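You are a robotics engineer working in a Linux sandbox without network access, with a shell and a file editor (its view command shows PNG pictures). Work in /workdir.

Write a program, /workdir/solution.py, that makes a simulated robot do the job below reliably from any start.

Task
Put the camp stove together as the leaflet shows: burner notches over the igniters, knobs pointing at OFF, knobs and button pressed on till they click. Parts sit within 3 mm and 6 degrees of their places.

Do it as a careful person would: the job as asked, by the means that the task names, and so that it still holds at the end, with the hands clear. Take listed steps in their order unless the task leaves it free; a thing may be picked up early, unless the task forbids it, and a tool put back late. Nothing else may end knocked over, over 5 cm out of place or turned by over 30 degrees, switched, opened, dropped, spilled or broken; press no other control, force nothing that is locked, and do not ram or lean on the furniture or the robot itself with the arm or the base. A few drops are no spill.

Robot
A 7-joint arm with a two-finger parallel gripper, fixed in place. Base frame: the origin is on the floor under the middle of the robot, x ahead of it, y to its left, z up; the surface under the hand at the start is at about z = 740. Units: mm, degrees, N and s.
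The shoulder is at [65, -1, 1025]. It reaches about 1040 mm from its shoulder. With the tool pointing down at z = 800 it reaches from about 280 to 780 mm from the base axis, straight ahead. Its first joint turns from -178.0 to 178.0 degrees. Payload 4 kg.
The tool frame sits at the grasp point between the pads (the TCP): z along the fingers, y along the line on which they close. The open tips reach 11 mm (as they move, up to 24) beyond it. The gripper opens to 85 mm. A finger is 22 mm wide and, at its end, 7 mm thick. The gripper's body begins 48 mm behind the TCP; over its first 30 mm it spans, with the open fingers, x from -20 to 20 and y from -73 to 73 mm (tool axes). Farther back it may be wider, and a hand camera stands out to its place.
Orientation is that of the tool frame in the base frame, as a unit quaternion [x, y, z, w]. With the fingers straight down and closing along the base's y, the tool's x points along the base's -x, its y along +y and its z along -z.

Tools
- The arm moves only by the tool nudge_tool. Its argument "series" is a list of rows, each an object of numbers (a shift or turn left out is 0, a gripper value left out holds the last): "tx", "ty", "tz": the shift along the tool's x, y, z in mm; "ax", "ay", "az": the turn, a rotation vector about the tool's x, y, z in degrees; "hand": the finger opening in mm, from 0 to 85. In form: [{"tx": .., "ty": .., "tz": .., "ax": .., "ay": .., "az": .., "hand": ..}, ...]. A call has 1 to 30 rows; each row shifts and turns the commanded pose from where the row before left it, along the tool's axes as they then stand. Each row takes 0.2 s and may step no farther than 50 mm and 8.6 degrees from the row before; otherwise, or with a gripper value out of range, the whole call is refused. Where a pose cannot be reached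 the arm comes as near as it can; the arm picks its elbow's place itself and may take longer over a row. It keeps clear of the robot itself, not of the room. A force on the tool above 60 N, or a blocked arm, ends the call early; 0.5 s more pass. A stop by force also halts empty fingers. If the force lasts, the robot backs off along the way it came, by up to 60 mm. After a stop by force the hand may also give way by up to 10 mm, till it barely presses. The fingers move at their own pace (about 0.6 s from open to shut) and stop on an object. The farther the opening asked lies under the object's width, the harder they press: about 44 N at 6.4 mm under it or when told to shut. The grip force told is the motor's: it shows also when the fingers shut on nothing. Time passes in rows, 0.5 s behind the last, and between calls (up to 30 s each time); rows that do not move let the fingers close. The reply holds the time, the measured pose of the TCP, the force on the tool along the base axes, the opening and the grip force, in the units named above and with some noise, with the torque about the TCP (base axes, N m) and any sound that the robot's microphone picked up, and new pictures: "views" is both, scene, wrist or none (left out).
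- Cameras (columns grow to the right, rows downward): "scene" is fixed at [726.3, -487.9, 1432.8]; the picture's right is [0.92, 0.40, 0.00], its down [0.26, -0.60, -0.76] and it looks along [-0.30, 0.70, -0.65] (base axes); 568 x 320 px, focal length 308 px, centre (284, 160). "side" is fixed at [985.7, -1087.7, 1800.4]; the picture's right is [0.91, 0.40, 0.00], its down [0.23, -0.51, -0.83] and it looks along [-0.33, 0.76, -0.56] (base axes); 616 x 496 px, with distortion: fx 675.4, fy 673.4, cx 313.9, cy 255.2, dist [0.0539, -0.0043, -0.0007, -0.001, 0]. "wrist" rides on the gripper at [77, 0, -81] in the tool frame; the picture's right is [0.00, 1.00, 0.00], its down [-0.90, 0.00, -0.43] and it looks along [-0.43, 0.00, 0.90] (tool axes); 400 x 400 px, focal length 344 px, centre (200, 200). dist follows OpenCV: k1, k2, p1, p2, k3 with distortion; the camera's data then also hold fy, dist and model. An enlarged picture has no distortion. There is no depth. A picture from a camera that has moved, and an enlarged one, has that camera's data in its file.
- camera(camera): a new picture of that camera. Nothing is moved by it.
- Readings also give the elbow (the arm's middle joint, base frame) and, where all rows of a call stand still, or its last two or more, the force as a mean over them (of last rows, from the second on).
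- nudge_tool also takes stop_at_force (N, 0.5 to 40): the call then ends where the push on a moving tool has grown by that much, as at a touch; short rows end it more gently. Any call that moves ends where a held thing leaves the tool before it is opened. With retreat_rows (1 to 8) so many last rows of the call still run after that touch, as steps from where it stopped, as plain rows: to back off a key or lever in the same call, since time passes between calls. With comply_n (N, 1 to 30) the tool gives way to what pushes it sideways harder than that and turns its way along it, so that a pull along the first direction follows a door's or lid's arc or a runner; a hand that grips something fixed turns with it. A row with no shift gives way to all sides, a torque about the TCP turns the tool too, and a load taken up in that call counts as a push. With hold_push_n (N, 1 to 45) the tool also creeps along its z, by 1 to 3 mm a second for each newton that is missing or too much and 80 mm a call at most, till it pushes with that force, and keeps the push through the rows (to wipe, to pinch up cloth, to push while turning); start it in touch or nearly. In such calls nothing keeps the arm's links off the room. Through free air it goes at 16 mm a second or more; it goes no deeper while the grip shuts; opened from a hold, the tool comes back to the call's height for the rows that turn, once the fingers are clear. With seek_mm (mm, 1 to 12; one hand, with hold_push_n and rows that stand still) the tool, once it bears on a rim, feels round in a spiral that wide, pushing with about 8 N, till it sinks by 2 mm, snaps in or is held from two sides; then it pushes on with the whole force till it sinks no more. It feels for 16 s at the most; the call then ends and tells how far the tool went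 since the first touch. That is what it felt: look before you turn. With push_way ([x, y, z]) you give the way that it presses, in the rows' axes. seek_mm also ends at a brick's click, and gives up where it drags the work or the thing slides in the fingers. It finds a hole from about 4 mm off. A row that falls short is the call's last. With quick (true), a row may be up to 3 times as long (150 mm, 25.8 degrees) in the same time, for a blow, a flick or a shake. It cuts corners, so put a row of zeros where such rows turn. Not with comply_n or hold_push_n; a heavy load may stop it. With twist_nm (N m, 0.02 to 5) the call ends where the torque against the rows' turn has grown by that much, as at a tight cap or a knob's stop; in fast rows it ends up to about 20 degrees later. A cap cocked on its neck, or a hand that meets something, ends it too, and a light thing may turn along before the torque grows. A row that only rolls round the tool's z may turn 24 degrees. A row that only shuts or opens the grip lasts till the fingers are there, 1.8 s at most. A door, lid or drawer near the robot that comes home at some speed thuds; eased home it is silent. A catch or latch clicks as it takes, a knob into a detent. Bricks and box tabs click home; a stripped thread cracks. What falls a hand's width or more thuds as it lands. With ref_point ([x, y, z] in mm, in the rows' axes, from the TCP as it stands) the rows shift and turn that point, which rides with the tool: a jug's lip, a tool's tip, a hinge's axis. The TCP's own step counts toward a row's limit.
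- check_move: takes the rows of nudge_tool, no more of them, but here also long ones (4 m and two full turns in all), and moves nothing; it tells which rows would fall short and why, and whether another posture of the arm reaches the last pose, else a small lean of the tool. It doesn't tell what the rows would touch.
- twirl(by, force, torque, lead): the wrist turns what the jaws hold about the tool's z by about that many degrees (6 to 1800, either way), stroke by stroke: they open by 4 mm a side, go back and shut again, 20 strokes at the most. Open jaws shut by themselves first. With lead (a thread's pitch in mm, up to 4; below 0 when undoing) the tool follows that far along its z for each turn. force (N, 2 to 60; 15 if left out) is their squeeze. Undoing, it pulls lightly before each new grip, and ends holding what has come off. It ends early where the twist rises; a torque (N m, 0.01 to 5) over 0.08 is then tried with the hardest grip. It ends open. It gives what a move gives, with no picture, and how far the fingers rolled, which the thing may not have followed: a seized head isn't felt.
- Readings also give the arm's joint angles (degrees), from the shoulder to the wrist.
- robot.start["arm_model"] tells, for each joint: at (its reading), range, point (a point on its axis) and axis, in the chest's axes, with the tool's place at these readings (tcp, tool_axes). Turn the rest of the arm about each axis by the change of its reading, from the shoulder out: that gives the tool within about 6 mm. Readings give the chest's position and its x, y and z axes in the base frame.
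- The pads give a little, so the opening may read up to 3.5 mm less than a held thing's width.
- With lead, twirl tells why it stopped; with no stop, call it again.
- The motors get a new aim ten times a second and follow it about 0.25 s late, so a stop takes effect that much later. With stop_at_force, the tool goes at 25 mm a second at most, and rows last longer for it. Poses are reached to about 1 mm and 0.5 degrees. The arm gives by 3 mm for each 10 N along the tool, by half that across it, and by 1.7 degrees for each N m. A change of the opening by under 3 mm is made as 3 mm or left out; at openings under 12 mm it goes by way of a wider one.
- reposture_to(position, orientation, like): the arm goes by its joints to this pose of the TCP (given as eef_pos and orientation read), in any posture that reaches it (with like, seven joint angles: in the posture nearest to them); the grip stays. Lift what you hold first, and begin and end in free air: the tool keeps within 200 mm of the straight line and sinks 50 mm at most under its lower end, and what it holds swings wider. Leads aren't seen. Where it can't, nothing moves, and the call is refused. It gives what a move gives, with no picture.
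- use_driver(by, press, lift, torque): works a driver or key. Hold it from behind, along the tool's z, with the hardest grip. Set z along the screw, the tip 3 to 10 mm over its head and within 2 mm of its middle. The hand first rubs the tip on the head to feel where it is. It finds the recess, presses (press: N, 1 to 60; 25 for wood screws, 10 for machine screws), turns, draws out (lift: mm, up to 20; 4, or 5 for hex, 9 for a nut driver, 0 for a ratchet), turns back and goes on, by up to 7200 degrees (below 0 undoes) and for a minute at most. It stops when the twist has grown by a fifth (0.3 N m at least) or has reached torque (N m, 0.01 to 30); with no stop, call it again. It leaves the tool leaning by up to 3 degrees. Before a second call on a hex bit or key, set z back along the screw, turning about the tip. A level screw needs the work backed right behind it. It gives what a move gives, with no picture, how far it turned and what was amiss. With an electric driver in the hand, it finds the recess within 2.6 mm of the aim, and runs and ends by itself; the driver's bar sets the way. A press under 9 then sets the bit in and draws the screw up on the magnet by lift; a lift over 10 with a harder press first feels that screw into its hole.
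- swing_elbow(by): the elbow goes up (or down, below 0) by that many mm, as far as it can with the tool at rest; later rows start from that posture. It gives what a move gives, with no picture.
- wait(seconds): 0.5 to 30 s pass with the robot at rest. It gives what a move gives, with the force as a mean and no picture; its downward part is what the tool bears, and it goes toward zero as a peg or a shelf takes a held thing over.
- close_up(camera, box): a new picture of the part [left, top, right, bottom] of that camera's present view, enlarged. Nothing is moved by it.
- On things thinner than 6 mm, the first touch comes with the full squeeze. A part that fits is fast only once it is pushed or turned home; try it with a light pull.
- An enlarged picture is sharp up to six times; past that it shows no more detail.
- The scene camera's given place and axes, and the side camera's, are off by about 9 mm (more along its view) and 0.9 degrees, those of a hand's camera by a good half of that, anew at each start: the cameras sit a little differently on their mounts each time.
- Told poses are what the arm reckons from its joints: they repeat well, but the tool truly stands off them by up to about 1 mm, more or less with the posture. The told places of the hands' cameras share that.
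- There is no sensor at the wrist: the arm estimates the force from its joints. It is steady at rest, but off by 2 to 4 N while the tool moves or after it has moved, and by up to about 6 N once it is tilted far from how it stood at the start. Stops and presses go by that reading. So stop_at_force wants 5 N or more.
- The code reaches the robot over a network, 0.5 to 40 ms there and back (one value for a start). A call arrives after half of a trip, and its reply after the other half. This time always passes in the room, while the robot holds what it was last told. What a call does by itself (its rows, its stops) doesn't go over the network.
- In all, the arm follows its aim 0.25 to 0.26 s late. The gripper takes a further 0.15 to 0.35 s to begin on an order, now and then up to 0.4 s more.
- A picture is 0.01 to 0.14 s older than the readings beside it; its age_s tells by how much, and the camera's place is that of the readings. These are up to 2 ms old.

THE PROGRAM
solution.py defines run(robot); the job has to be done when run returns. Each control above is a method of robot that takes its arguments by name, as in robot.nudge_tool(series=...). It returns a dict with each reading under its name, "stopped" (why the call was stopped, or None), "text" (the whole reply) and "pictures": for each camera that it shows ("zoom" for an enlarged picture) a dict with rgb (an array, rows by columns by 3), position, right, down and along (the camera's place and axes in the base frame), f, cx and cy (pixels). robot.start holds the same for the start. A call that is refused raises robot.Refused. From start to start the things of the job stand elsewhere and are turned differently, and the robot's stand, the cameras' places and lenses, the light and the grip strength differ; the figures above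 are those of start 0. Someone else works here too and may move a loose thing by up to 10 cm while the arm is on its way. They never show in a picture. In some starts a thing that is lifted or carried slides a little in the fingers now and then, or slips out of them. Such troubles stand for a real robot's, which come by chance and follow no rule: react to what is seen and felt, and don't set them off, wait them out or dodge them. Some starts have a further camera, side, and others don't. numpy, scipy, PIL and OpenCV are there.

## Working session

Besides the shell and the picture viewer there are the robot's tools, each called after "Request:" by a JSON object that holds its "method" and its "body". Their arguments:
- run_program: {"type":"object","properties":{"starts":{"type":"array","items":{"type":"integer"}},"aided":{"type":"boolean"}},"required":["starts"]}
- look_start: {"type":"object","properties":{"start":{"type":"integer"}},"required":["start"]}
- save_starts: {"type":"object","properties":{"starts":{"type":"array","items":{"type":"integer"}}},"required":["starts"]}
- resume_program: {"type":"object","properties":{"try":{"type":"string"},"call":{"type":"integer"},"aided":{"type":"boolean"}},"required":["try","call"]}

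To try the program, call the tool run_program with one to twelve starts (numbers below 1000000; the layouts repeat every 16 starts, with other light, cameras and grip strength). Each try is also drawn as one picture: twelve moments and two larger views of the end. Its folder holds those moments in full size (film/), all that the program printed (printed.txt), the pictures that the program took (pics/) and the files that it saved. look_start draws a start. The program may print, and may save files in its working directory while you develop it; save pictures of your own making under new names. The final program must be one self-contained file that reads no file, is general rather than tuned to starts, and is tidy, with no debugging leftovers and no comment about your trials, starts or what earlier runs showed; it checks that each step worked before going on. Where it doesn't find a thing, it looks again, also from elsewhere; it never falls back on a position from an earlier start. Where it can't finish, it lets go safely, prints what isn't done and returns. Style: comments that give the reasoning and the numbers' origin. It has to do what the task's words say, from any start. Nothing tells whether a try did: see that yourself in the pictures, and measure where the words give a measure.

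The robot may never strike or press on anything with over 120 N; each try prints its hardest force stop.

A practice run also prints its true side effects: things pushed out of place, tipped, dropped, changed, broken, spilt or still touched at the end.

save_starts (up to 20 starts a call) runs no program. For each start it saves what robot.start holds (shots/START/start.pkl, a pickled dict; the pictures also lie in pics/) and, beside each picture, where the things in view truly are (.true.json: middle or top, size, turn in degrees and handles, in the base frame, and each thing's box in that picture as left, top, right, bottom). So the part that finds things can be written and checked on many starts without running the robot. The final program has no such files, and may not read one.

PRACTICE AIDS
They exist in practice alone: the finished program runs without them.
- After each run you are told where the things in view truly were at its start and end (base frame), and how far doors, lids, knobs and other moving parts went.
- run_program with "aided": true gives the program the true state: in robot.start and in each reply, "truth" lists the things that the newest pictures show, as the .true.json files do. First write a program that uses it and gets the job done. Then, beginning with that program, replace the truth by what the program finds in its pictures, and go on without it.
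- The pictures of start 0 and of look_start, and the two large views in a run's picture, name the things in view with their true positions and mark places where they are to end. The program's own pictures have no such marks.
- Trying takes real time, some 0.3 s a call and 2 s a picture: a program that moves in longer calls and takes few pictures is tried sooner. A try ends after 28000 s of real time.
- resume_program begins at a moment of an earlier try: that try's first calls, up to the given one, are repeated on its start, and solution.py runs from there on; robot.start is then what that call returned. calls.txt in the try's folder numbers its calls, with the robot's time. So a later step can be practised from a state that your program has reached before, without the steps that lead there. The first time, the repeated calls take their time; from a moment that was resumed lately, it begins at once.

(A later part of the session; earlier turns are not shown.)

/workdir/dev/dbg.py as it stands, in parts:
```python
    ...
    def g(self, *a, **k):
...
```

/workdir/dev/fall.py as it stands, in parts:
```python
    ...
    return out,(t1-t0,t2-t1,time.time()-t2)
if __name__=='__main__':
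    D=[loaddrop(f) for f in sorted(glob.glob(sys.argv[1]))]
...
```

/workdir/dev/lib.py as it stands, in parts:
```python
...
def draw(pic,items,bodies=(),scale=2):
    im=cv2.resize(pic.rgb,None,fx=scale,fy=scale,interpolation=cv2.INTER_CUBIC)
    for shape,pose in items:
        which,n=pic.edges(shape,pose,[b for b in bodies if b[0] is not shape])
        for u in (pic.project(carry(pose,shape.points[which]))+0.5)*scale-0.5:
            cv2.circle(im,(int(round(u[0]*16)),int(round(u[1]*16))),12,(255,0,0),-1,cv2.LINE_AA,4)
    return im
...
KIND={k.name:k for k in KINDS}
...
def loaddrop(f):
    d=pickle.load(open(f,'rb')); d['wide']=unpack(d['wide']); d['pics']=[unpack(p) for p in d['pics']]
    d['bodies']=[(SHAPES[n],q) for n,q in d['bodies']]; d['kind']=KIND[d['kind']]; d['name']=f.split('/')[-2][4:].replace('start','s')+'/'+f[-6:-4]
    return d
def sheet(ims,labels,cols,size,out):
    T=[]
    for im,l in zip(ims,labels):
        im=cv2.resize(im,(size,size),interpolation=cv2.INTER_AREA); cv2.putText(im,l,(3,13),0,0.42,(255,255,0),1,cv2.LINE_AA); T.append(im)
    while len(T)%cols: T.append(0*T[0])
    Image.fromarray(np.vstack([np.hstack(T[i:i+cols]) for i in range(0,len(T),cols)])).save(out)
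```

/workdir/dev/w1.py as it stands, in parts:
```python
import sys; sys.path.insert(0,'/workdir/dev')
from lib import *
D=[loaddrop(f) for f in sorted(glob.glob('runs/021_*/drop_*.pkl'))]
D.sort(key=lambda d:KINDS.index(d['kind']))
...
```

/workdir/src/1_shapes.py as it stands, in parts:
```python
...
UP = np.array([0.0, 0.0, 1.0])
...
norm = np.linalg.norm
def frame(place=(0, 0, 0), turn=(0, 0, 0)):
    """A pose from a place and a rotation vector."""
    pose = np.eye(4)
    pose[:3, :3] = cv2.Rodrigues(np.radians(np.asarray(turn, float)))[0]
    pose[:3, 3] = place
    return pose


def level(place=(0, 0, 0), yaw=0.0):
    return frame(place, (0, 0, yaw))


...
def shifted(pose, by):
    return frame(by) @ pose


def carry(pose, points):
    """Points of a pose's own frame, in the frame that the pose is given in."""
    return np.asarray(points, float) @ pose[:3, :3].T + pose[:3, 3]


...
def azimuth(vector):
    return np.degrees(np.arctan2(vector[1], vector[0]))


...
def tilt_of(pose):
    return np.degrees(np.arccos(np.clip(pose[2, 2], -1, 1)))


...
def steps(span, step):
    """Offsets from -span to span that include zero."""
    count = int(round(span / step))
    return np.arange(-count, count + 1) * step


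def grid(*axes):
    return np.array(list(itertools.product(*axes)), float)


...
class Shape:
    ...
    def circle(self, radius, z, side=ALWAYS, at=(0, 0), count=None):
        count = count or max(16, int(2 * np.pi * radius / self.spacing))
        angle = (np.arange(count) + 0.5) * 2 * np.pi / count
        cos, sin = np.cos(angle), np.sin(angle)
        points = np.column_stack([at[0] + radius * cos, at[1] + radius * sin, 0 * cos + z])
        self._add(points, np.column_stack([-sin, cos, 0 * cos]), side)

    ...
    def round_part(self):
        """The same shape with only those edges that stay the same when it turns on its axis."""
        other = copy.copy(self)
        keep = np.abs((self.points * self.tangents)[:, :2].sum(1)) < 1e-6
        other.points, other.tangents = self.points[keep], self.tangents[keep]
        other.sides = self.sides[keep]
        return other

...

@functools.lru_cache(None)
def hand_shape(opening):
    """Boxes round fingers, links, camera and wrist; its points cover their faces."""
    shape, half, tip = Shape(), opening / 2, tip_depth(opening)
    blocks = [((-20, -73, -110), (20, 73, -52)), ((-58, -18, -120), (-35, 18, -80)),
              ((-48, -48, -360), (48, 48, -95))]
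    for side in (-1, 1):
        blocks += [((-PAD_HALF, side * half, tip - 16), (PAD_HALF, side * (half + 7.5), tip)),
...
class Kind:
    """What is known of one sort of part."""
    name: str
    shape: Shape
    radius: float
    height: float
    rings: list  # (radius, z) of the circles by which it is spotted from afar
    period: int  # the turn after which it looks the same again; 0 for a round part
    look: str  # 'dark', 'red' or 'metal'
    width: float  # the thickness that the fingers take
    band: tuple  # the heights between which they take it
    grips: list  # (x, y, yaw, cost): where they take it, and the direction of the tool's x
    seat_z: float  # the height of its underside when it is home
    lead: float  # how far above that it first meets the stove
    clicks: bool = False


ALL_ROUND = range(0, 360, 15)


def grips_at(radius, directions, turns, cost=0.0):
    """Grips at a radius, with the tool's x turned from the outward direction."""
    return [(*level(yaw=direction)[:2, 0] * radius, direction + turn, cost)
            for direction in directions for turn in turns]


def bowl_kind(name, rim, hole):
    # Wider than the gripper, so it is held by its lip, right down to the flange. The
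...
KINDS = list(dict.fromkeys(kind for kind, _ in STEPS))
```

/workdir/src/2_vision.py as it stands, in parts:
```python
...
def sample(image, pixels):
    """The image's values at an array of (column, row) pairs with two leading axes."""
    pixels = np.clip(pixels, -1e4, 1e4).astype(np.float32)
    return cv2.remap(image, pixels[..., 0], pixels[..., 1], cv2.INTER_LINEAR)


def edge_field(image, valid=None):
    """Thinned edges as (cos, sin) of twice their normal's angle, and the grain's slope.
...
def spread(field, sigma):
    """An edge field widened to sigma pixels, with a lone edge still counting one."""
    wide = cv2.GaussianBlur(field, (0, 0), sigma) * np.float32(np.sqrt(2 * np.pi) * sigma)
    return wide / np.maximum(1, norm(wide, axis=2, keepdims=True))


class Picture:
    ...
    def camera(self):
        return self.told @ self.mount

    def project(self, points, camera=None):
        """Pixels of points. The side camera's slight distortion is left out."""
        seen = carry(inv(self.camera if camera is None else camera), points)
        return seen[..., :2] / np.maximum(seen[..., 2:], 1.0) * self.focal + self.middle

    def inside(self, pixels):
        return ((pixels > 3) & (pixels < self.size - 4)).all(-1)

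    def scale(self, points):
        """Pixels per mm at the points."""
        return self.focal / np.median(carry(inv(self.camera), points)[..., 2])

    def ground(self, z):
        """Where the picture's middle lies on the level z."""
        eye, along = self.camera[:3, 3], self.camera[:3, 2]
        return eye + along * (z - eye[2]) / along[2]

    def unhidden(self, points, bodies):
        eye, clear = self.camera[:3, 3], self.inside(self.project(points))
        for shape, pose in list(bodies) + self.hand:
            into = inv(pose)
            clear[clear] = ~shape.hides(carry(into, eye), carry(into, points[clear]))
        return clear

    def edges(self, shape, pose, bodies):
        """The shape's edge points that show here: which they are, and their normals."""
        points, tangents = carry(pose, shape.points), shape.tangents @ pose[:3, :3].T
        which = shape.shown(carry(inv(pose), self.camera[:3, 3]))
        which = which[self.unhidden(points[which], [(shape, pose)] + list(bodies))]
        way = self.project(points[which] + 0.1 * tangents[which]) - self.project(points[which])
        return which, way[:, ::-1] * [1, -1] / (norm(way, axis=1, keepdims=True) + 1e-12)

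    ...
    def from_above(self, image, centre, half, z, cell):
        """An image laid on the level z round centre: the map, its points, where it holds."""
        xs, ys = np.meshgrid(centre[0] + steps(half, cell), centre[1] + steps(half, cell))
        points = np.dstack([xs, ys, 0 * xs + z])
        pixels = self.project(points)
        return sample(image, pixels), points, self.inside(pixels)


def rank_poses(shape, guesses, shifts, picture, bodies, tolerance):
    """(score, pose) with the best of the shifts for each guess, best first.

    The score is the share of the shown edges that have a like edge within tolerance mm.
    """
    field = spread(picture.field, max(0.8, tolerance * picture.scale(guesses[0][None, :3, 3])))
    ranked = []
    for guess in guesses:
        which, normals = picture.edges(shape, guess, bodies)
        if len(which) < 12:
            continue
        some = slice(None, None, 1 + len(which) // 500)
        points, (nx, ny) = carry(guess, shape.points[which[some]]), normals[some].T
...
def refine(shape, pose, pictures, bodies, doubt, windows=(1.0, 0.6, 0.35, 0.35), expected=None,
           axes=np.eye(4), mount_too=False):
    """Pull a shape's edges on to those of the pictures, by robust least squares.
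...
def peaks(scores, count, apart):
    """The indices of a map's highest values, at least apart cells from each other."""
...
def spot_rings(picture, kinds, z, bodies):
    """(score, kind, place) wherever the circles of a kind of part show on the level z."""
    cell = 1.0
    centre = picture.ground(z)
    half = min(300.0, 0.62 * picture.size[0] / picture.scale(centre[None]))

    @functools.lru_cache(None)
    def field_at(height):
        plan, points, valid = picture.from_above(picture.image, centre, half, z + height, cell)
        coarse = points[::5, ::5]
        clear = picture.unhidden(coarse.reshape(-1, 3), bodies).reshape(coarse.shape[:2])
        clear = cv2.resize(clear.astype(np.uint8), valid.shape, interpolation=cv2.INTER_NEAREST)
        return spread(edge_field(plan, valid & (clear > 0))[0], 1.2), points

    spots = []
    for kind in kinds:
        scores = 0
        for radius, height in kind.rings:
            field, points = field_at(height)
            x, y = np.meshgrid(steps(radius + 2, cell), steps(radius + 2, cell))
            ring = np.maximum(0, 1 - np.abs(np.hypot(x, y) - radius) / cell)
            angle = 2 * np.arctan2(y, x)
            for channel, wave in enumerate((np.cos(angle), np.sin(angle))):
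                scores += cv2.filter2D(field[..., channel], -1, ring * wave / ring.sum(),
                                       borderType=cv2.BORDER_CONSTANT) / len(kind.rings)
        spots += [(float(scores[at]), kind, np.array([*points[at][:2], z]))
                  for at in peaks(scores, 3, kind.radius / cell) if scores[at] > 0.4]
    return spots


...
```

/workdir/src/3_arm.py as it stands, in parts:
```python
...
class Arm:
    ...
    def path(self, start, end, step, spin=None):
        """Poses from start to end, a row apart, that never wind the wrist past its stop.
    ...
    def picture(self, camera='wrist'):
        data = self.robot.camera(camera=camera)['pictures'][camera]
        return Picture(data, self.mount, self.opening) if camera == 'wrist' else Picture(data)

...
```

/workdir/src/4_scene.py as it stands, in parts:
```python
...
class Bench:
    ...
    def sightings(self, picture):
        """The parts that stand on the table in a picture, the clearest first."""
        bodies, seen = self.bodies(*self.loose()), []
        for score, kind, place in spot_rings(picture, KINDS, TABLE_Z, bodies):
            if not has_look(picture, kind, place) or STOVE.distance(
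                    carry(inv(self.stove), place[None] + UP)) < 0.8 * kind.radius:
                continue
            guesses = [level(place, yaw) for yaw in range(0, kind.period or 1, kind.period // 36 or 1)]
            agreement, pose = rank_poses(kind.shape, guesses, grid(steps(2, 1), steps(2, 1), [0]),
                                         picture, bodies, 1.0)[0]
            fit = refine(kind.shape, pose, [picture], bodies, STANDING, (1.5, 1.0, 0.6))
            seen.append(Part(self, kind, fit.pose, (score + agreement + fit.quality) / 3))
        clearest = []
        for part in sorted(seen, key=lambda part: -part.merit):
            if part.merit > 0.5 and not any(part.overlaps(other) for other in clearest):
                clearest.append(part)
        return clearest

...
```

View /tmp/m.png

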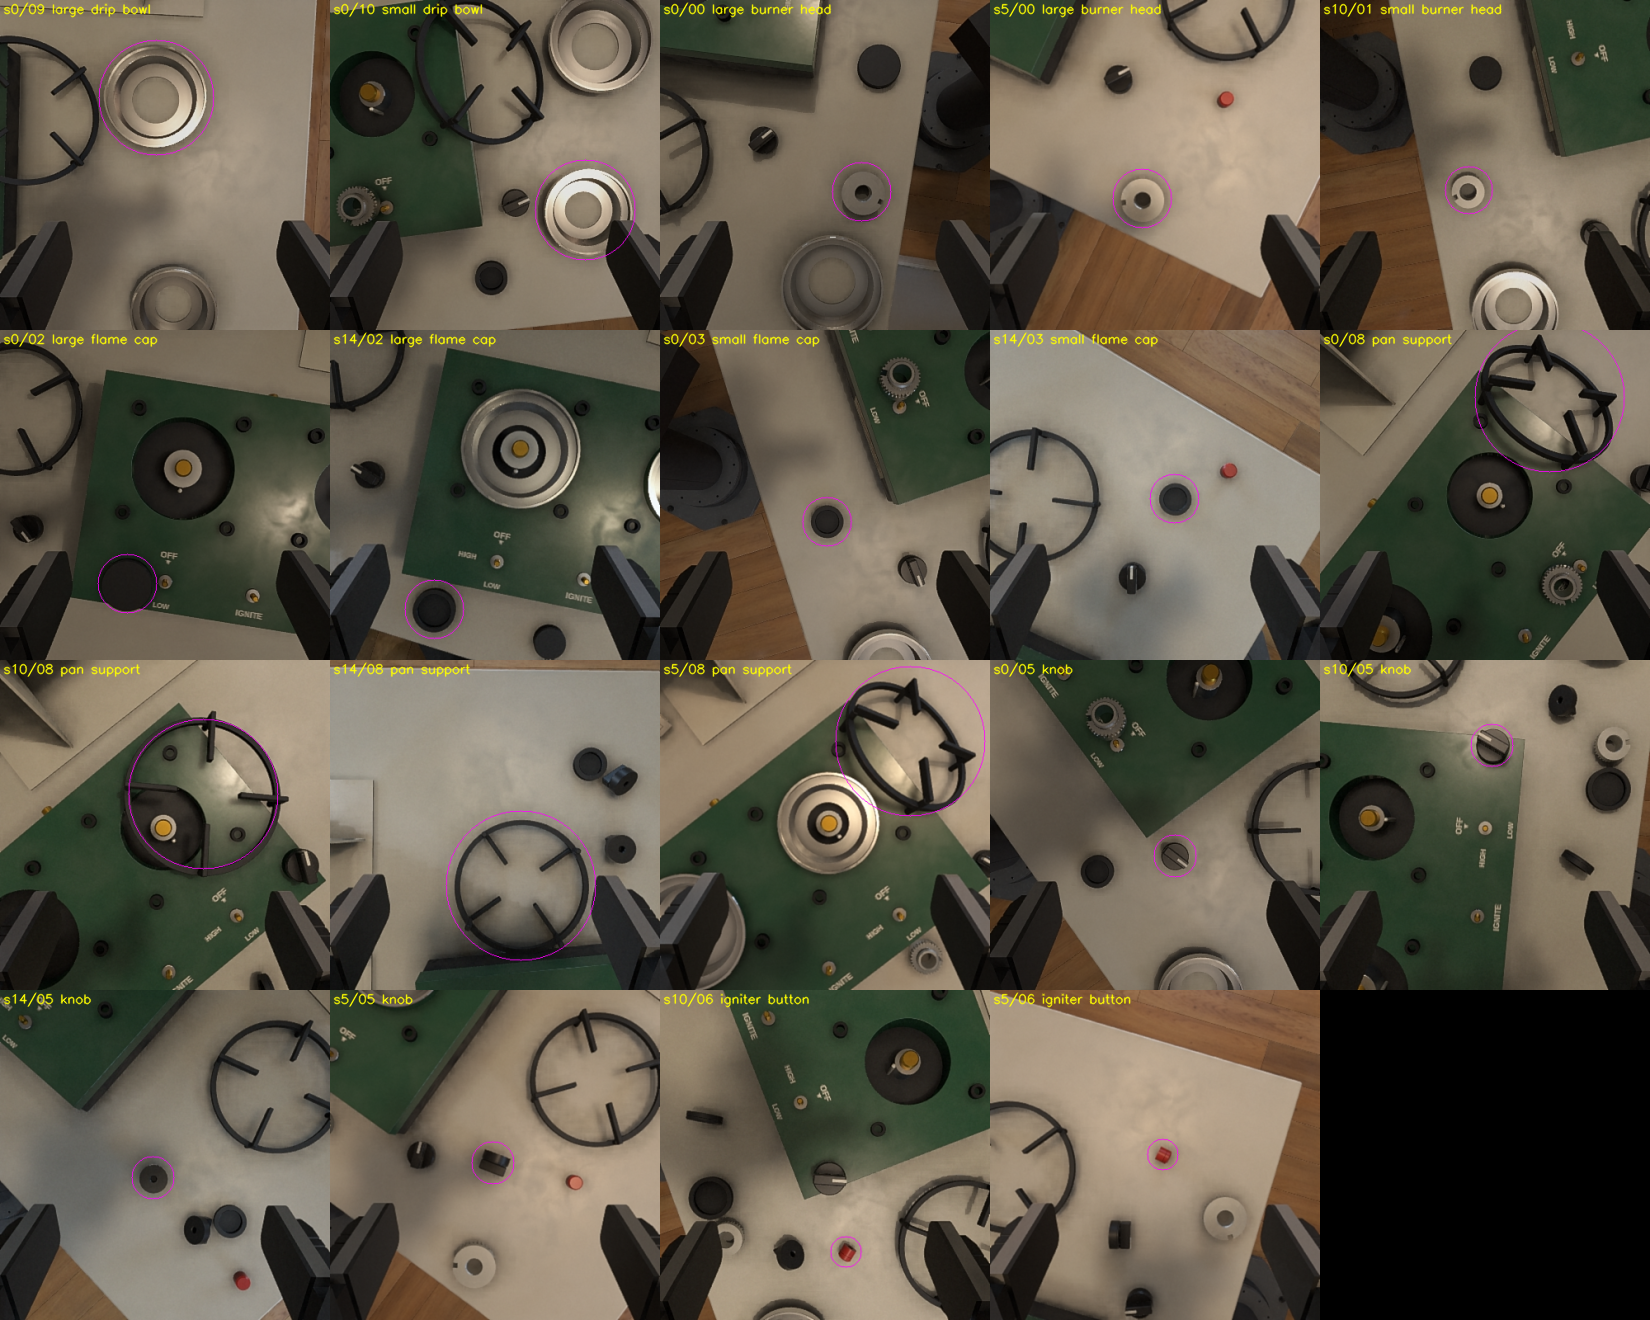

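```bash
cd /workdir; cat > dev/stray.py <<'E'
import sys; sys.path.insert(0,'/workdir/dev')
from lib import *
np.set_printoptions(precision=2,suppress=True,linewidth=200)

def strays(picture, kind, bodies, z, count=4):
    size = np.hypot(kind.radius, kind.height / 2)
    centre = picture.ground(z)
    cell = max(1.0, size / 40)
    half = min(300.0, 0.62 * picture.size[0] / picture.scale(centre[None]))
    known = np.zeros(picture.size[::-1], np.uint8)
    for shape, pose in bodies:
        which, _ = picture.edges(shape, pose, bodies)
        for pixel in picture.project(carry(pose, shape.points[which])):
            cv2.circle(known, pixel.round().astype(int).tolist(), 3, 1, -1)
    plan, points, valid = picture.from_above(picture.image, centre, half, z, cell)
    coarse = points[::5, ::5]
    clear = picture.unhidden(coarse.reshape(-1, 3), []).reshape(coarse.shape[:2])
    clear = cv2.resize(clear.astype(np.uint8), valid.shape, interpolation=cv2.INTER_NEAREST) > 0
    valid &= clear & (picture.from_above(known, centre, half, z, cell)[0] == 0)
    field = spread(edge_field(plan, valid)[0], 0.08 * size / cell + 0.5)
    x, y = np.meshgrid(steps(1.2 * size, cell), steps(1.2 * size, cell))
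    sides = []
    for angle in np.radians(np.arange(0, 360, 30)):
        out, beside = x * np.cos(angle) + y * np.sin(angle), y * np.cos(angle) - x * np.sin(angle)
        sector = (out > NEAR * kind.radius) & (np.hypot(x, y) < 1.1 * size) & (np.abs(beside) < WIDE * out)
        sides.append(cv2.dilate(field @ np.float32([np.cos(2 * angle), np.sin(2 * angle)]), sector.astype(np.uint8)))
    scores = cv2.GaussianBlur(np.clip(sides, 0, 1).mean(0), (0, 0), 0.1 * size / cell)
    return [(float(scores[at]), points[at]) for at in peaks(scores, count, size / cell)]
NEAR,WIDE=0.6,0.4
if __name__=='__main__':
    D=[loaddrop(f) for f in sorted(glob.glob('runs/021_*/drop_*.pkl'))]
    D.sort(key=lambda d:KINDS.index(d['kind']))
    ims=[];L=[]
    for d in D:
        p=d['wide']; kind=d['kind']; t=time.time()
        z=740+kind.height/2+25
        S=strays(p,kind,d['bodies'],z,6)
        eye=p.camera[:3,3]; c=d['centre']; c=eye+(c-eye)*(z-eye[2])/(c[2]-eye[2])
        err=[norm(s[1]-c) for s in S]; k=int(np.argmin(err))
        print('%-7s %-18s rank %d err %.0f'%(d['name'],kind.name,k,err[k]),np.array([s[0] for s in S]),'%.1f'%(time.time()-t))
        im=p.rgb.copy()
        for i,(s,q) in enumerate(S[:4]):
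            u=p.project(q[None])[0].astype(int).tolist(); cv2.putText(im,str(i),(u[0]-5,u[1]+5),0,0.6,(255,0,255),2)
        if k>0 or err[k]>8: ims.append(im);L.append(d['name']+' '+kind.name)
    sheet(ims,L,5,300,'/tmp/m.png')
E
python3 dev/stray.py
```

```text
s0/09   large drip bowl    rank 0 err 1 [1.   0.75 0.65 0.6  0.57 0.5 ] 0.1
s10/09  large drip bowl    rank 0 err 1 [1.   0.64 0.62 0.62 0.61 0.51] 0.1
s0/10   small drip bowl    rank 0 err 14 [1.   0.87 0.79 0.78 0.76 0.73] 0.2
s10/10  small drip bowl    rank 0 err 4 [1.   0.8  0.67 0.65 0.64 0.62] 0.2
s0/00   large burner head  rank 0 err 7 [0.99 0.74 0.68 0.66 0.65 0.64] 0.2
s10/00  large burner head  rank 0 err 7 [0.98 0.63 0.59 0.59 0.58 0.56] 0.2
s5/00   large burner head  rank 0 err 4 [1.   0.74 0.65 0.64 0.6  0.58] 0.2
s0/01   small burner head  rank 0 err 5 [0.99 0.75 0.68 0.65 0.6  0.55] 0.2
s10/01  small burner head  rank 0 err 2 [0.99 0.63 0.63 0.56 0.54 0.53] 0.2
s14/01  small burner head  rank 0 err 5 [0.74 0.61 0.59 0.56 0.51 0.47] 0.2
s0/02   large flame cap    rank 0 err 2 [0.88 0.8  0.77 0.64 0.61 0.61] 0.2
s10/02  large flame cap    rank 0 err 2 [1.   0.82 0.66 0.63 0.6  0.57] 0.2
s14/02  large flame cap    rank 0 err 1 [1.   0.67 0.66 0.56 0.55 0.53] 0.2
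s5/02   large flame cap    rank 0 err 3 [0.88 0.77 0.66 0.6  0.57 0.53] 0.2
s0/03   small flame cap    rank 0 err 1 [1.   0.66 0.63 0.59 0.56 0.56] 0.2
s10/03  small flame cap    rank 2 err 5 [1.   0.92 0.73 0.62 0.57 0.57] 0.2
s14/03  small flame cap    rank 0 err 3 [1.   0.7  0.58 0.58 0.56 0.54] 0.2
s5/03   small flame cap    rank 4 err 6 [0.85 0.69 0.68 0.68 0.68 0.64] 0.2
s0/08   pan support        rank 0 err 16 [0.98 0.59 0.53 0.5  0.46 0.45] 0.1
s10/07  pan support        rank 0 err 12 [0.95 0.74 0.67 0.6  0.5  0.49] 0.1
s10/08  pan support        rank 0 err 5 [0.98 0.62 0.59 0.58 0.51 0.49] 0.1
s14/07  pan support        rank 0 err 1 [1.   0.72 0.54 0.5  0.44 0.44] 0.1
s14/08  pan support        rank 0 err 3 [1.   0.65 0.55 0.54 0.54 0.48] 0.1
s5/07   pan support        rank 0 err 4 [1.   0.67 0.57 0.47 0.45 0.44] 0.1
s5/08   pan support        rank 0 err 18 [0.94 0.6  0.48 0.47 0.42 0.42] 0.1
s0/04   knob               rank 0 err 4 [0.99 0.64 0.63 0.62 0.62 0.62] 0.2
s0/05   knob               rank 1 err 2 [0.94 0.94 0.6  0.59 0.57 0.55] 0.2
s10/04  knob               rank 1 err 5 [0.99 0.92 0.83 0.65 0.6  0.57] 0.2
s10/05  knob               rank 1 err 2 [0.97 0.94 0.85 0.78 0.67 0.57] 0.2
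s14/04  knob               rank 0 err 7 [0.97 0.89 0.68 0.65 0.6  0.6 ] 0.2
s14/05  knob               rank 0 err 1 [0.99 0.92 0.67 0.58 0.58 0.53] 0.2
s5/04   knob               rank 0 err 1 [0.97 0.66 0.66 0.64 0.63 0.62] 0.2
s5/05   knob               rank 0 err 2 [0.83 0.7  0.58 0.57 0.57 0.55] 0.2
s0/06   igniter button     rank 0 err 0 [0.93 0.68 0.63 0.53 0.53 0.52] 0.2
s10/06  igniter button     rank 0 err 1 [0.96 0.61 0.58 0.55 0.55 0.53] 0.2
s14/06  igniter button     rank 0 err 2 [0.94 0.75 0.67 0.65 0.64 0.63] 0.2
s5/06   igniter button     rank 0 err 1 [0.88 0.6  0.54 0.53 0.52 0.5 ] 0.2
```

View /tmp/m.png

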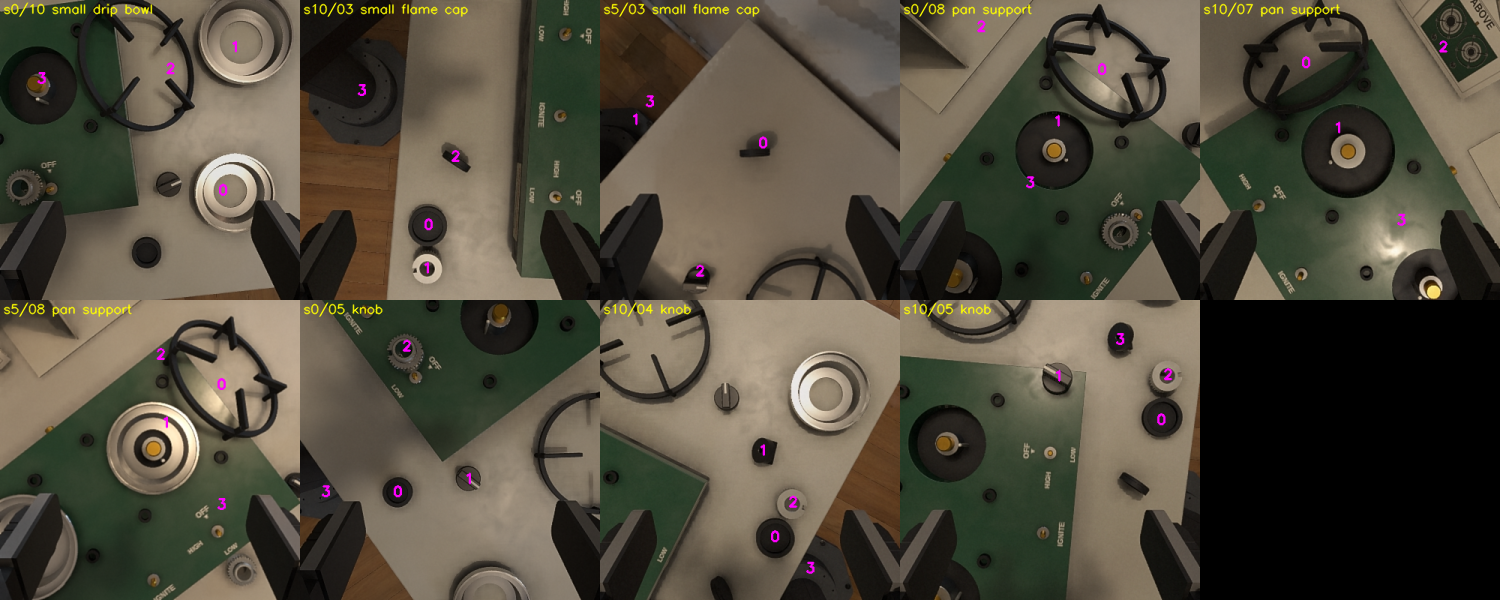

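```bash
cd /workdir; cp -r src /tmp/src_021; cat >> src/2_vision.py <<'E'


def strays(picture, kind, z, bodies):
    """Places on the level z with edges all round, at a kind's size, that no body explains."""
    size = kind.size
    known, cell = np.zeros(picture.size[::-1], np.uint8), max(1.0, size / 40)
    for shape, pose in bodies:
        for pixel in picture.project(carry(pose, shape.points[picture.edges(shape, pose, bodies)[0]])):
            cv2.circle(known, pixel.round().astype(int).tolist(), 3, 1, -1)
    field, points = picture.plan_edges(z, cell, [], known)
    field, sides = spread(field, 0.08 * size / cell + 0.5), []
    x, y = np.meshgrid(steps(1.2 * size, cell), steps(1.2 * size, cell))
    for angle in np.radians(np.arange(0, 360, 30)):
        out = x * np.cos(angle) + y * np.sin(angle)
        sector = (out > np.maximum(0.6 * kind.radius, 0.93 * np.hypot(x, y))) & (out < 1.1 * size)
        across = field @ np.float32([np.cos(2 * angle), np.sin(2 * angle)])
        sides.append(cv2.dilate(across, sector.astype(np.uint8)))
    scores = cv2.GaussianBlur(np.clip(sides, 0, 1).mean(0), (0, 0), 0.1 * size / cell)
    # Parts score 0.8 and more, or 0.7 standing on edge; print and shadows stay under 0.75.
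    return [points[at] for at in peaks(scores, 3, size / cell) if scores[at] > 0.68]


ANYHOW = (8, 8, 15, 15, 15, 15)  # the doubt of a thing that has been searched in every lie


def fit_anyhow(kind, picture, place, floors):
    """Fits, best first, of a part that rests in any lie on a floor, in the line to place."""
    shape, eye, guesses = kind.shape.round_part(), picture.camera[:3, 3], []
    apart = 15 if kind.radius < 40 else 9
    for tilt in range(0, 181, apart):
        for heading in np.linspace(0, 360, 2 + int(360 * np.sin(np.radians(tilt)) / apart))[1:]:
            pose = level(yaw=heading) @ frame(turn=(0, tilt, 0)) @ frame(-UP * kind.height / 2)
            middles = np.subtract(floors, carry(pose, kind.shape.points)[:, 2].min())
            guesses += [shifted(pose, eye + (place - eye) * (z - eye[2]) / (place[2] - eye[2]))
                        for z in middles]
    tolerance = 0.8 + kind.radius / 40
    shifts = steps(6 + kind.radius / 4, 1.3 * tolerance)
    unlike, fits = [], []
    for _, pose in rank_poses(shape, guesses, grid(shifts, shifts, [0]), picture, [], tolerance):
        if len(unlike) < 12 and all(pose[:, 2] @ other[:, 2] < 0.93
                                    or abs(pose[2, 3] - other[2, 3]) > 30 for other in unlike):
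            unlike.append(pose)
            pose = refine(shape, pose, [picture], [], ANYHOW, (3, 2, 1.2, 0.8)).pose
            rolls = [pose @ level(yaw=yaw) for yaw in kind.yaws]
            for _, pose in rank_poses(kind.shape, rolls, np.zeros((1, 3)), picture, [], 1.2)[:1]:
                fits.append(refine(kind.shape, pose, [picture], [], ANYHOW, (1.5, 0.8, 0.5)))
    return sorted(fits, key=lambda fit: -fit.quality)


def fit_in_views(shape, pose, pictures, bodies):
    """A pose that the first picture gave, with its depth taken from the others."""
    ray = pose[:3, 3] - pictures[0].camera[:3, 3]
    shifts = steps(30, 1.5)[:, None] * ray / norm(ray)
    ranked = [entry for picture in pictures[1:]
              for entry in rank_poses(shape, [pose], shifts, picture, [], 1.2)]
    _, pose = max(ranked, key=lambda entry: entry[0], default=(0, pose))
    fit = refine(shape, pose, pictures, bodies, ANYHOW, (2.5, 1.5, 1.2, 0.8, 0.8))
    # The told poses of the hand differ by up to 1 mm, which each picture is allowed for.
    fit.quality = np.mean([refine(shape, fit.pose, [picture], bodies, [1.0] * 6, (1, 0.6, 0.4)).quality
                           for picture in pictures])
    return fit
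E
python3 - <<'E'
import re
p='/workdir/src/2_vision.py'; s=open(p).read()
s=s.replace('''        return sample(image, pixels), points, self.inside(pixels)

''','''        return sample(image, pixels), points, self.inside(pixels)

    def plan_edges(self, z, cell, bodies, masked=None):
        """The edge field and the points of what shows on the level z, past bodies and a mask."""
        centre = self.ground(z)
        half = min(300.0, 0.62 * self.size[0] / self.scale(centre[None]))
        plan, points, valid = self.from_above(self.image, centre, half, z, cell)
        coarse = points[::5, ::5]
        clear = self.unhidden(coarse.reshape(-1, 3), bodies).reshape(coarse.shape[:2])
        valid &= cv2.resize(clear.astype(np.uint8), valid.shape) > 0
        if masked is not None:
            valid &= self.from_above(masked, centre, half, z, cell)[0] == 0
        return edge_field(plan, valid)[0], points

''',1)
a=s.index("    centre = picture.ground(z)\n    half = min(300.0, 0.62 * picture.size[0]")
b=s.index("    spots = []\n")
s=s[:a]+'''
    @functools.lru_cache(None)
    def field_at(height):
        field, points = picture.plan_edges(z + height, cell, bodies)
        return spread(field, 1.2), points

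'''+s[b:]
open(p,'w').write(s)
p='/workdir/src/1_shapes.py'; s=open(p).read()
s=s.replace('''    clicks: bool = False

''','''    clicks: bool = False

    @property
    def size(self):
        """The radius of the ball that holds it."""
        return np.hypot(self.radius, self.height / 2)

    @property
    def yaws(self):
        """The turns in which it is tried against a picture."""
        return np.linspace(0, self.period, 36 if self.period else 1, endpoint=False)

''',1)
open(p,'w').write(s)
p='/workdir/src/4_scene.py'; s=open(p).read()
s=s.replace("for yaw in range(0, kind.period or 1, kind.period // 36 or 1)]","for yaw in kind.yaws]")
open(p,'w').write(s)
E
sed -n '/^def spot_rings/,/^def has_look/p' src/2_vision.py
cat > dev/fall.py <<'E'
import sys; sys.path.insert(0,'/workdir/dev')
from lib import *
from multiprocessing import Pool
cv2.setNumThreads(1)
np.set_printoptions(precision=2,suppress=True,linewidth=200)
def solve(f):
    d=loaddrop(f); rng=np.random.default_rng(len(f)+int(f[-6:-4]))
    kind=KIND[sys.argv[2]] if len(sys.argv)>2 else d['kind']; pics=d['pics']; bodies=d['bodies']
    place=d['centre']+np.append(rng.normal(0,2+kind.radius/12,2),0)
    t0=time.time()
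    S=strays(d['wide'],kind,740+kind.height/2+25,bodies)
    fits=fit_anyhow(kind,pics[0],place,(740,810))
    t1=time.time()
    out=[(fit_in_views(kind.shape,f.pose,pics,bodies),f.quality) for f in fits[:8]]
    out=sorted([(g.quality,q,g.pose) for g,q in out],key=lambda o:-o[0])
    q,q1,pose=out[0]
    rival=[o for o in out if o[2][:3,2]@pose[:3,2]<0.9]
    err=carry(pose,UP*kind.height/2)-d['centre']
    low=carry(pose,kind.shape.points)[:,2].min()-740
    line='%-7s %-18s q %.2f (1 view %.2f best %.2f) tilt %3d low %5.1f err %s rival %.2f/%3d  t %.1f %.1f strays %d'%(d['name'],d['kind'].name,q,q1,max(o[1] for o in out),tilt_of(pose),low,err.round(0),rival[0][0] if rival else 0,tilt_of(rival[0][2]) if rival else 0,t1-t0,time.time()-t1,len(S))
    p=d['pics'][1]; p.rgb=(np.sqrt(p.rgb/255)*255).astype(np.uint8)
    return KINDS.index(d['kind']),line,draw(p,[(kind.shape,pose)],d['bodies'],1),d['name']
if __name__=='__main__':
    with Pool(2) as P: R=sorted(P.map(solve,sorted(glob.glob(sys.argv[1])),1),key=lambda r:r[0])
    for r in R: print(r[1])
    sheet([r[2] for r in R],[r[3] for r in R],8,220,'/tmp/m.png')
E
OMP_NUM_THREADS=1 OPENBLAS_NUM_THREADS=1 python3 dev/fall.py 'runs/021_*/drop_*.pkl'
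```

```text
def spot_rings(picture, kinds, z, bodies):
    """(score, kind, place) wherever the circles of a kind of part show on the level z."""
    cell = 1.0

    @functools.lru_cache(None)
    def field_at(height):
        field, points = picture.plan_edges(z + height, cell, bodies)
        return spread(field, 1.2), points

    spots = []
    for kind in kinds:
        scores = 0
        for radius, height in kind.rings:
            field, points = field_at(height)
            x, y = np.meshgrid(steps(radius + 2, cell), steps(radius + 2, cell))
            ring = np.maximum(0, 1 - np.abs(np.hypot(x, y) - radius) / cell)
            angle = 2 * np.arctan2(y, x)
            for channel, wave in enumerate((np.cos(angle), np.sin(angle))):
                scores += cv2.filter2D(field[..., channel], -1, ring * wave / ring.sum(),
                                       borderType=cv2.BORDER_CONSTANT) / len(kind.rings)
        spots += [(float(scores[at]), kind, np.array([*points[at][:2], z]))
                  for at in peaks(scores, 3, kind.radius / cell) if scores[at] > 0.4]
    return spots


def has_look(picture, kind, place):
s0/09   large drip bowl    q 0.95 (1 view 0.99 best 0.99) tilt   0 low   0.5 err [-1. -0.  1.] rival 0.51/178  t 7.3 2.8 strays 2
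s10/09  large drip bowl    q 0.98 (1 view 0.97 best 0.97) tilt   0 low   1.1 err [-0. -1.  2.] rival 0.41/178  t 7.6 3.0 strays 1
s0/10   small drip bowl    q 0.95 (1 view 0.99 best 0.99) tilt   0 low   0.4 err [-1. -0.  1.] rival 0.41/175  t 7.0 2.6 strays 3
s10/10  small drip bowl    q 0.92 (1 view 0.98 best 0.98) tilt   0 low   0.6 err [ 0. -1.  1.] rival 0.35/178  t 7.1 2.9 strays 2
s0/00   large burner head  q 0.87 (1 view 0.53 best 0.94) tilt 179 low  -0.0 err [-0.  0.  0.] rival 0.30/153  t 2.9 1.7 strays 3
s10/00  large burner head  q 0.81 (1 view 0.63 best 0.89) tilt 179 low  -0.2 err [ 0. -1. -0.] rival 0.18/  1  t 3.0 1.7 strays 1
s5/00   large burner head  q 0.86 (1 view 0.93 best 0.94) tilt 179 low   0.2 err [-1.  1.  0.] rival 0.18/ 26  t 3.0 1.6 strays 2
s0/01   small burner head  q 0.71 (1 view 0.95 best 0.95) tilt   2 low  70.7 err [-1.  0.  1.] rival 0.00/  0  t 2.5 1.9 strays 3
s10/01  small burner head  q 0.82 (1 view 0.53 best 0.89) tilt 176 low  -1.4 err [-1. -0. -1.] rival 0.35/148  t 2.5 1.4 strays 1
s14/01  small burner head  q 0.88 (1 view 0.81 best 0.81) tilt  11 low  72.9 err [-0.  0. -0.] rival 0.34/ 24  t 2.7 1.7 strays 1
s0/02   large flame cap    q 0.97 (1 view 0.91 best 1.00) tilt   0 low  70.3 err [-0.  0. -0.] rival 0.61/179  t 2.1 1.7 strays 3
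s10/02  large flame cap    q 0.65 (1 view 0.55 best 0.84) tilt 179 low   0.2 err [ 0. -0.  1.] rival 0.58/  0  t 2.1 1.7 strays 2
s14/02  large flame cap    q 0.68 (1 view 0.79 best 0.83) tilt 179 low   0.5 err [ 0. -0.  1.] rival 0.25/  3  t 2.2 1.7 strays 1
s5/02   large flame cap    q 0.91 (1 view 0.91 best 0.99) tilt   5 low  67.9 err [-1.  0.  0.] rival 0.62/174  t 1.9 1.6 strays 2
s0/03   small flame cap    q 0.69 (1 view 0.68 best 0.81) tilt 178 low   0.5 err [-1.  0.  0.] rival 0.55/  8  t 2.1 1.7 strays 1
s10/03  small flame cap    q 0.88 (1 view 0.87 best 0.87) tilt  89 low   0.2 err [ 0. -1. -0.] rival 0.30/ 74  t 1.9 1.7 strays 3
s14/03  small flame cap    q 0.71 (1 view 0.81 best 0.82) tilt 179 low   0.6 err [-1. -0.  1.] rival 0.61/  0  t 2.0 1.7 strays 2
s5/03   small flame cap    q 0.87 (1 view 0.86 best 0.86) tilt  90 low   0.8 err [-0. -1.  0.] rival 0.33/ 78  t 2.0 1.6 strays 3
s0/08   pan support        q 0.90 (1 view 0.89 best 0.89) tilt  34 low   0.3 err [-1. -1.  1.] rival 0.51/145  t 7.8 2.9 strays 1
s10/07  pan support        q 0.87 (1 view 0.91 best 0.91) tilt  34 low   0.5 err [ 1. -1.  1.] rival 0.46/145  t 7.8 3.0 strays 3
s10/08  pan support        q 0.86 (1 view 0.86 best 0.86) tilt   8 low  53.4 err [ 0. -1.  0.] rival 0.28/159  t 8.8 3.5 strays 1
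s14/07  pan support        q 0.42 (1 view 0.63 best 0.63) tilt   5 low  -8.2 err [-1. -2. -4.] rival 0.28/165  t 7.3 3.7 strays 2
s14/08  pan support        q 0.89 (1 view 0.61 best 0.90) tilt 179 low   0.9 err [-0. -0.  1.] rival 0.66/  0  t 6.9 3.3 strays 1
s5/07   pan support        q 0.82 (1 view 0.78 best 0.82) tilt 179 low   1.0 err [-0. -0.  1.] rival 0.68/  0  t 6.6 3.4 strays 1
s5/08   pan support        q 0.87 (1 view 0.87 best 0.87) tilt  34 low   0.3 err [-0.  0.  1.] rival 0.51/145  t 7.6 2.9 strays 1
s0/04   knob               q 0.96 (1 view 1.00 best 1.00) tilt 178 low   0.6 err [-1. -0.  2.] rival 0.27/ 66  t 2.2 1.7 strays 1
s0/05   knob               q 0.83 (1 view 0.92 best 0.92) tilt   0 low   2.0 err [-0. -1.  2.] rival 0.74/177  t 2.2 1.7 strays 2
s10/04  knob               q 0.88 (1 view 0.88 best 0.88) tilt 130 low   0.5 err [ 0. -0.  0.] rival 0.41/170  t 2.2 1.9 strays 3
s10/05  knob               q 0.86 (1 view 0.90 best 0.94) tilt   0 low  70.2 err [ 0. -0. -0.] rival 0.73/179  t 2.2 1.7 strays 3
s14/04  knob               q 0.86 (1 view 0.88 best 0.88) tilt 130 low   0.6 err [ 0. -1.  0.] rival 0.34/171  t 2.3 1.8 strays 2
s14/05  knob               q 0.96 (1 view 0.99 best 0.99) tilt 178 low   0.3 err [ 0. -0.  1.] rival 0.29/ 27  t 2.2 1.7 strays 3
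s5/04   knob               q 0.83 (1 view 0.94 best 0.94) tilt   1 low   1.5 err [-0. -0.  2.] rival 0.73/175  t 2.1 1.8 strays 2
s5/05   knob               q 0.50 (1 view 0.35 best 0.55) tilt  86 low  -0.0 err [-0. -0.  1.] rival 0.45/ 93  t 2.1 1.8 strays 2
s0/06   igniter button     q 0.99 (1 view 1.00 best 1.00) tilt 179 low   0.9 err [0. 0. 1.] rival 0.68/  4  t 2.0 1.8 strays 2
s10/06  igniter button     q 0.89 (1 view 0.86 best 0.86) tilt  90 low   0.4 err [ 1. -0.  0.] rival 0.70/ 90  t 2.1 1.9 strays 1
s14/06  igniter button     q 0.98 (1 view 0.64 best 1.00) tilt 178 low   0.1 err [-1.  0.  0.] rival 0.63/  2  t 1.9 1.8 strays 2
s5/06   igniter button     q 0.46 (1 view 0.48 best 0.52) tilt  94 low  -0.5 err [-1.  2.  0.] rival 0.45/163  t 2.0 1.9 strays 1
```

```bash
cd /workdir; cat > dev/fall2.py <<'E'
import sys; sys.path.insert(0,'/workdir/dev')
from lib import *
ims=[];L=[]
for n in sys.argv[1:]:
    s,k=n.split('/'); f=glob.glob(f'runs/*_start{s[1:]}/drop_{k}.pkl')[-1]
    d=loaddrop(f); rng=np.random.default_rng(len(f)+int(f[-6:-4]))
    kind=d['kind']; pics=d['pics']; bodies=d['bodies']
    place=d['centre']+np.append(rng.normal(0,2+kind.radius/12,2),0)
    fits=fit_anyhow(kind,pics[0],place,(740,810))
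    print(n,[(round(f.quality,2),int(tilt_of(f.pose))) for f in fits])
    fit=max([fit_in_views(kind.shape,f.pose,pics,bodies) for f in fits[:8]],key=lambda f:f.quality)
    for p in pics:
        p.rgb=(np.sqrt(p.rgb/255)*255).astype(np.uint8)
        ims.append(draw(p,[(kind.shape,fit.pose)],bodies,1.5)); L.append(n)
sheet(ims,L,3 if len(ims)<10 else 6,480 if len(ims)<10 else 320,'/tmp/m.png')
E
python3 dev/fall2.py s14/07 s5/05 s5/06 s10/02 s14/03 s0/01
```

```text
s14/07 [(np.float64(0.63), 5), (np.float64(0.43), 165), (np.float64(0.39), 162), (np.float64(0.37), 160), (np.float64(0.35), 160), (np.float64(0.35), 17), (np.float64(0.29), 149), (np.float64(0.29), 158), (np.float64(0.27), 154), (np.float64(0.27), 21), (np.float64(0.23), 34), (np.float64(0.22), 24)]
s5/05 [(np.float64(0.55), 88), (np.float64(0.42), 95), (np.float64(0.35), 82), (np.float64(0.32), 116), (np.float64(0.32), 171), (np.float64(0.31), 48), (np.float64(0.31), 128), (np.float64(0.3), 36), (np.float64(0.26), 57), (np.float64(0.22), 7), (np.float64(0.18), 25), (np.float64(0.12), 39)]
s5/06 [(np.float64(0.52), 65), (np.float64(0.5), 118), (np.float64(0.48), 96), (np.float64(0.48), 121), (np.float64(0.48), 141), (np.float64(0.47), 5), (np.float64(0.47), 164), (np.float64(0.46), 4), (np.float64(0.44), 172), (np.float64(0.43), 138), (np.float64(0.38), 10), (np.float64(0.34), 156)]
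s10/02 [(np.float64(0.84), 172), (np.float64(0.82), 171), (np.float64(0.82), 172), (np.float64(0.81), 173), (np.float64(0.72), 173), (np.float64(0.56), 4), (np.float64(0.55), 174), (np.float64(0.55), 3), (np.float64(0.55), 2), (np.float64(0.41), 25), (np.float64(0.35), 26), (np.float64(0.29), 38)]
s14/03 [(np.float64(0.82), 174), (np.float64(0.81), 174), (np.float64(0.81), 174), (np.float64(0.81), 174), (np.float64(0.77), 174), (np.float64(0.56), 1), (np.float64(0.47), 29), (np.float64(0.46), 29), (np.float64(0.44), 143), (np.float64(0.42), 30), (np.float64(0.41), 29), (np.float64(0.39), 147)]
s0/01 [(np.float64(0.95), 3), (np.float64(0.51), 22), (np.float64(0.5), 23), (np.float64(0.48), 23), (np.float64(0.46), 24), (np.float64(0.38), 25), (np.float64(0.38), 20), (np.float64(0.38), 24), (np.float64(0.36), 23), (np.float64(0.3), 23), (np.float64(0.24), 24), (np.float64(0.24), 18)]
```

View /tmp/m.png

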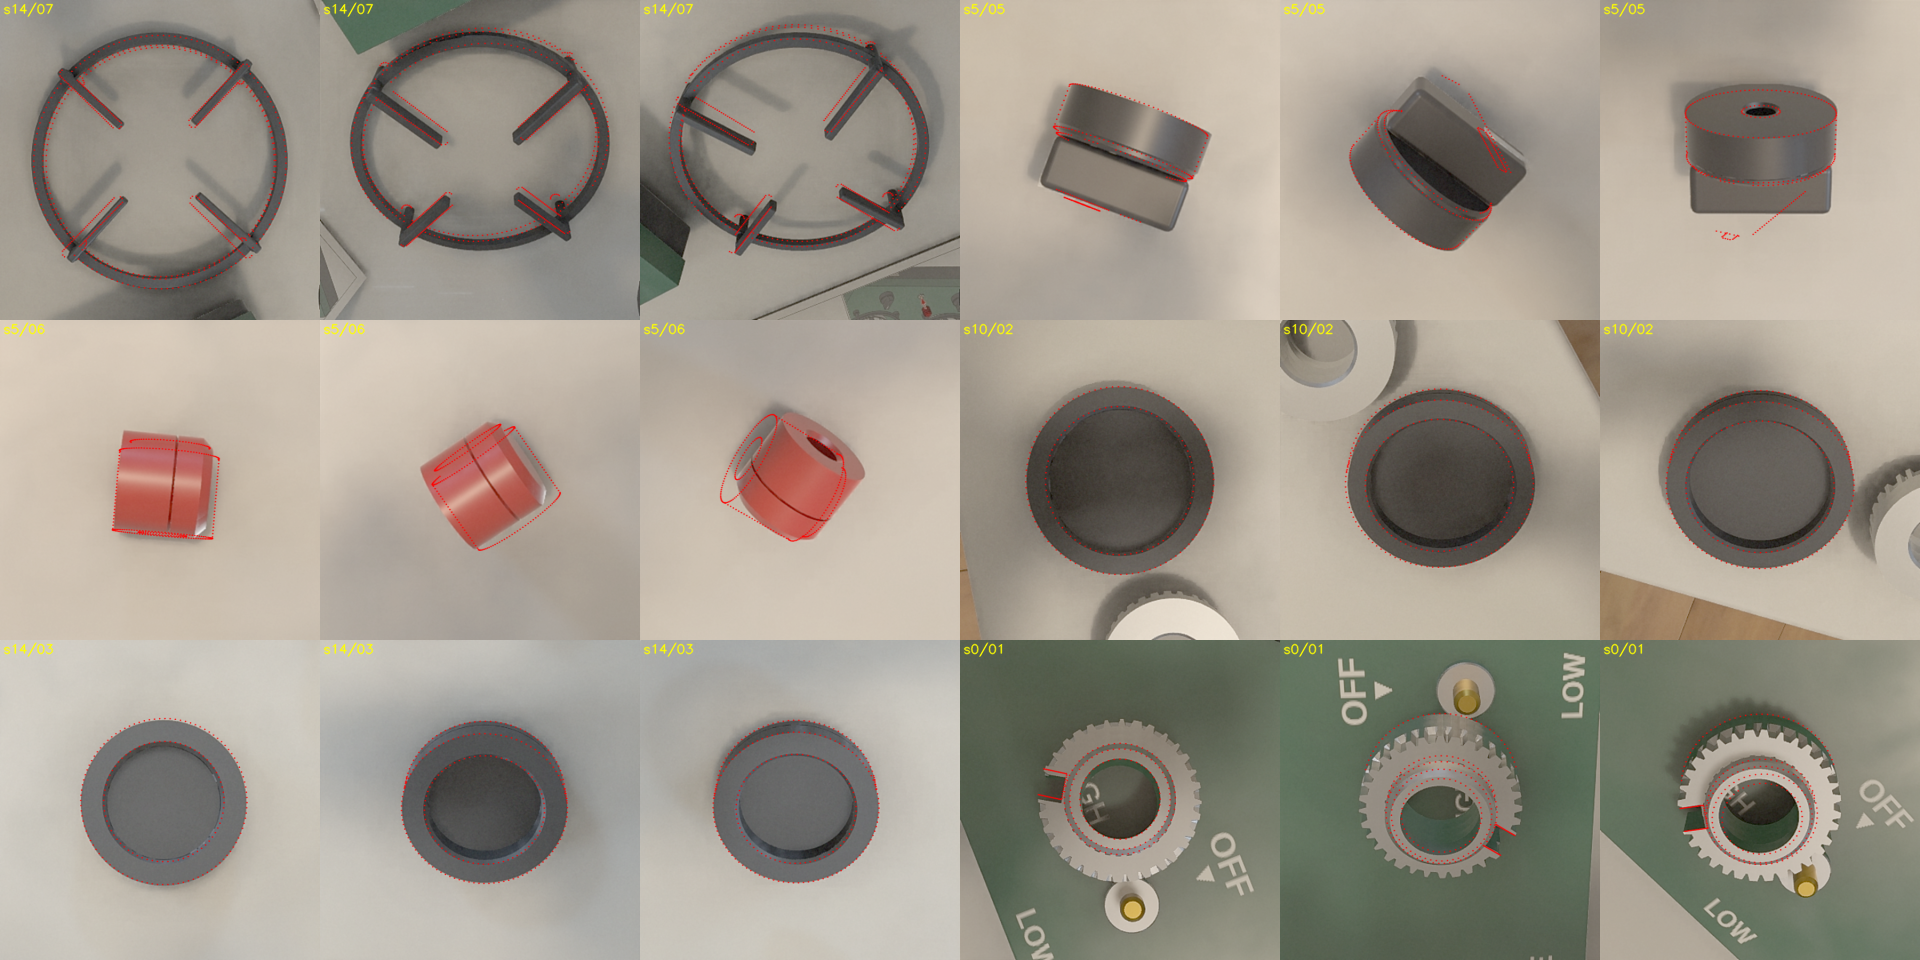

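```bash
cd /workdir; cat > dev/q8.py <<'E'
import sys; sys.path.insert(0,'/workdir/dev')
from lib import *
np.set_printoptions(precision=2,suppress=True,linewidth=200)
d=loaddrop('runs/021_start5/drop_06.pkl'); kind=d['kind']; p=d['pics'][0]
print(p.scale(d['centre'][None]),p.grain,p.size)
G=[shifted(level(yaw=h)@frame(turn=(0,90,0))@frame(-UP*9),d['centre']) for h in range(0,360,5)]
R=rank_poses(kind.shape,G,grid(steps(4,.7),steps(4,.7),[0]),p,[],1.05)
print([(round(float(s),2),int(azimuth(q[:,2]))) for s,q in R[:8]])
f=refine(kind.shape,R[0][1],[p],[],ANYHOW,(3,2,1.2,.8)); print(f.quality,tilt_of(f.pose))
f2=refine(kind.shape,R[0][1],[p],[],ANYHOW,(1.2,.8,.5)); print(f2.quality,tilt_of(f2.pose))
e=(np.clip(norm(p.field,axis=2),0,1)*255).astype(np.uint8)
sheet([draw(p,[(kind.shape,R[0][1])]),draw(p,[(kind.shape,f.pose)]),np.dstack([e]*3)],['a','b','c'],3,560,'/tmp/m.png')
E
python3 dev/q8.py
```

```text
6.240627818427646 0.001725587877444923 [400 400]
[(0.58, -10), (0.57, 80), (0.55, 170), (0.54, 85), (0.54, -14), (0.53, -100), (0.53, 75), (0.52, -5)]
0.7591973244147158 91.82786483677143
0.7184466019417476 89.48880190728069
```

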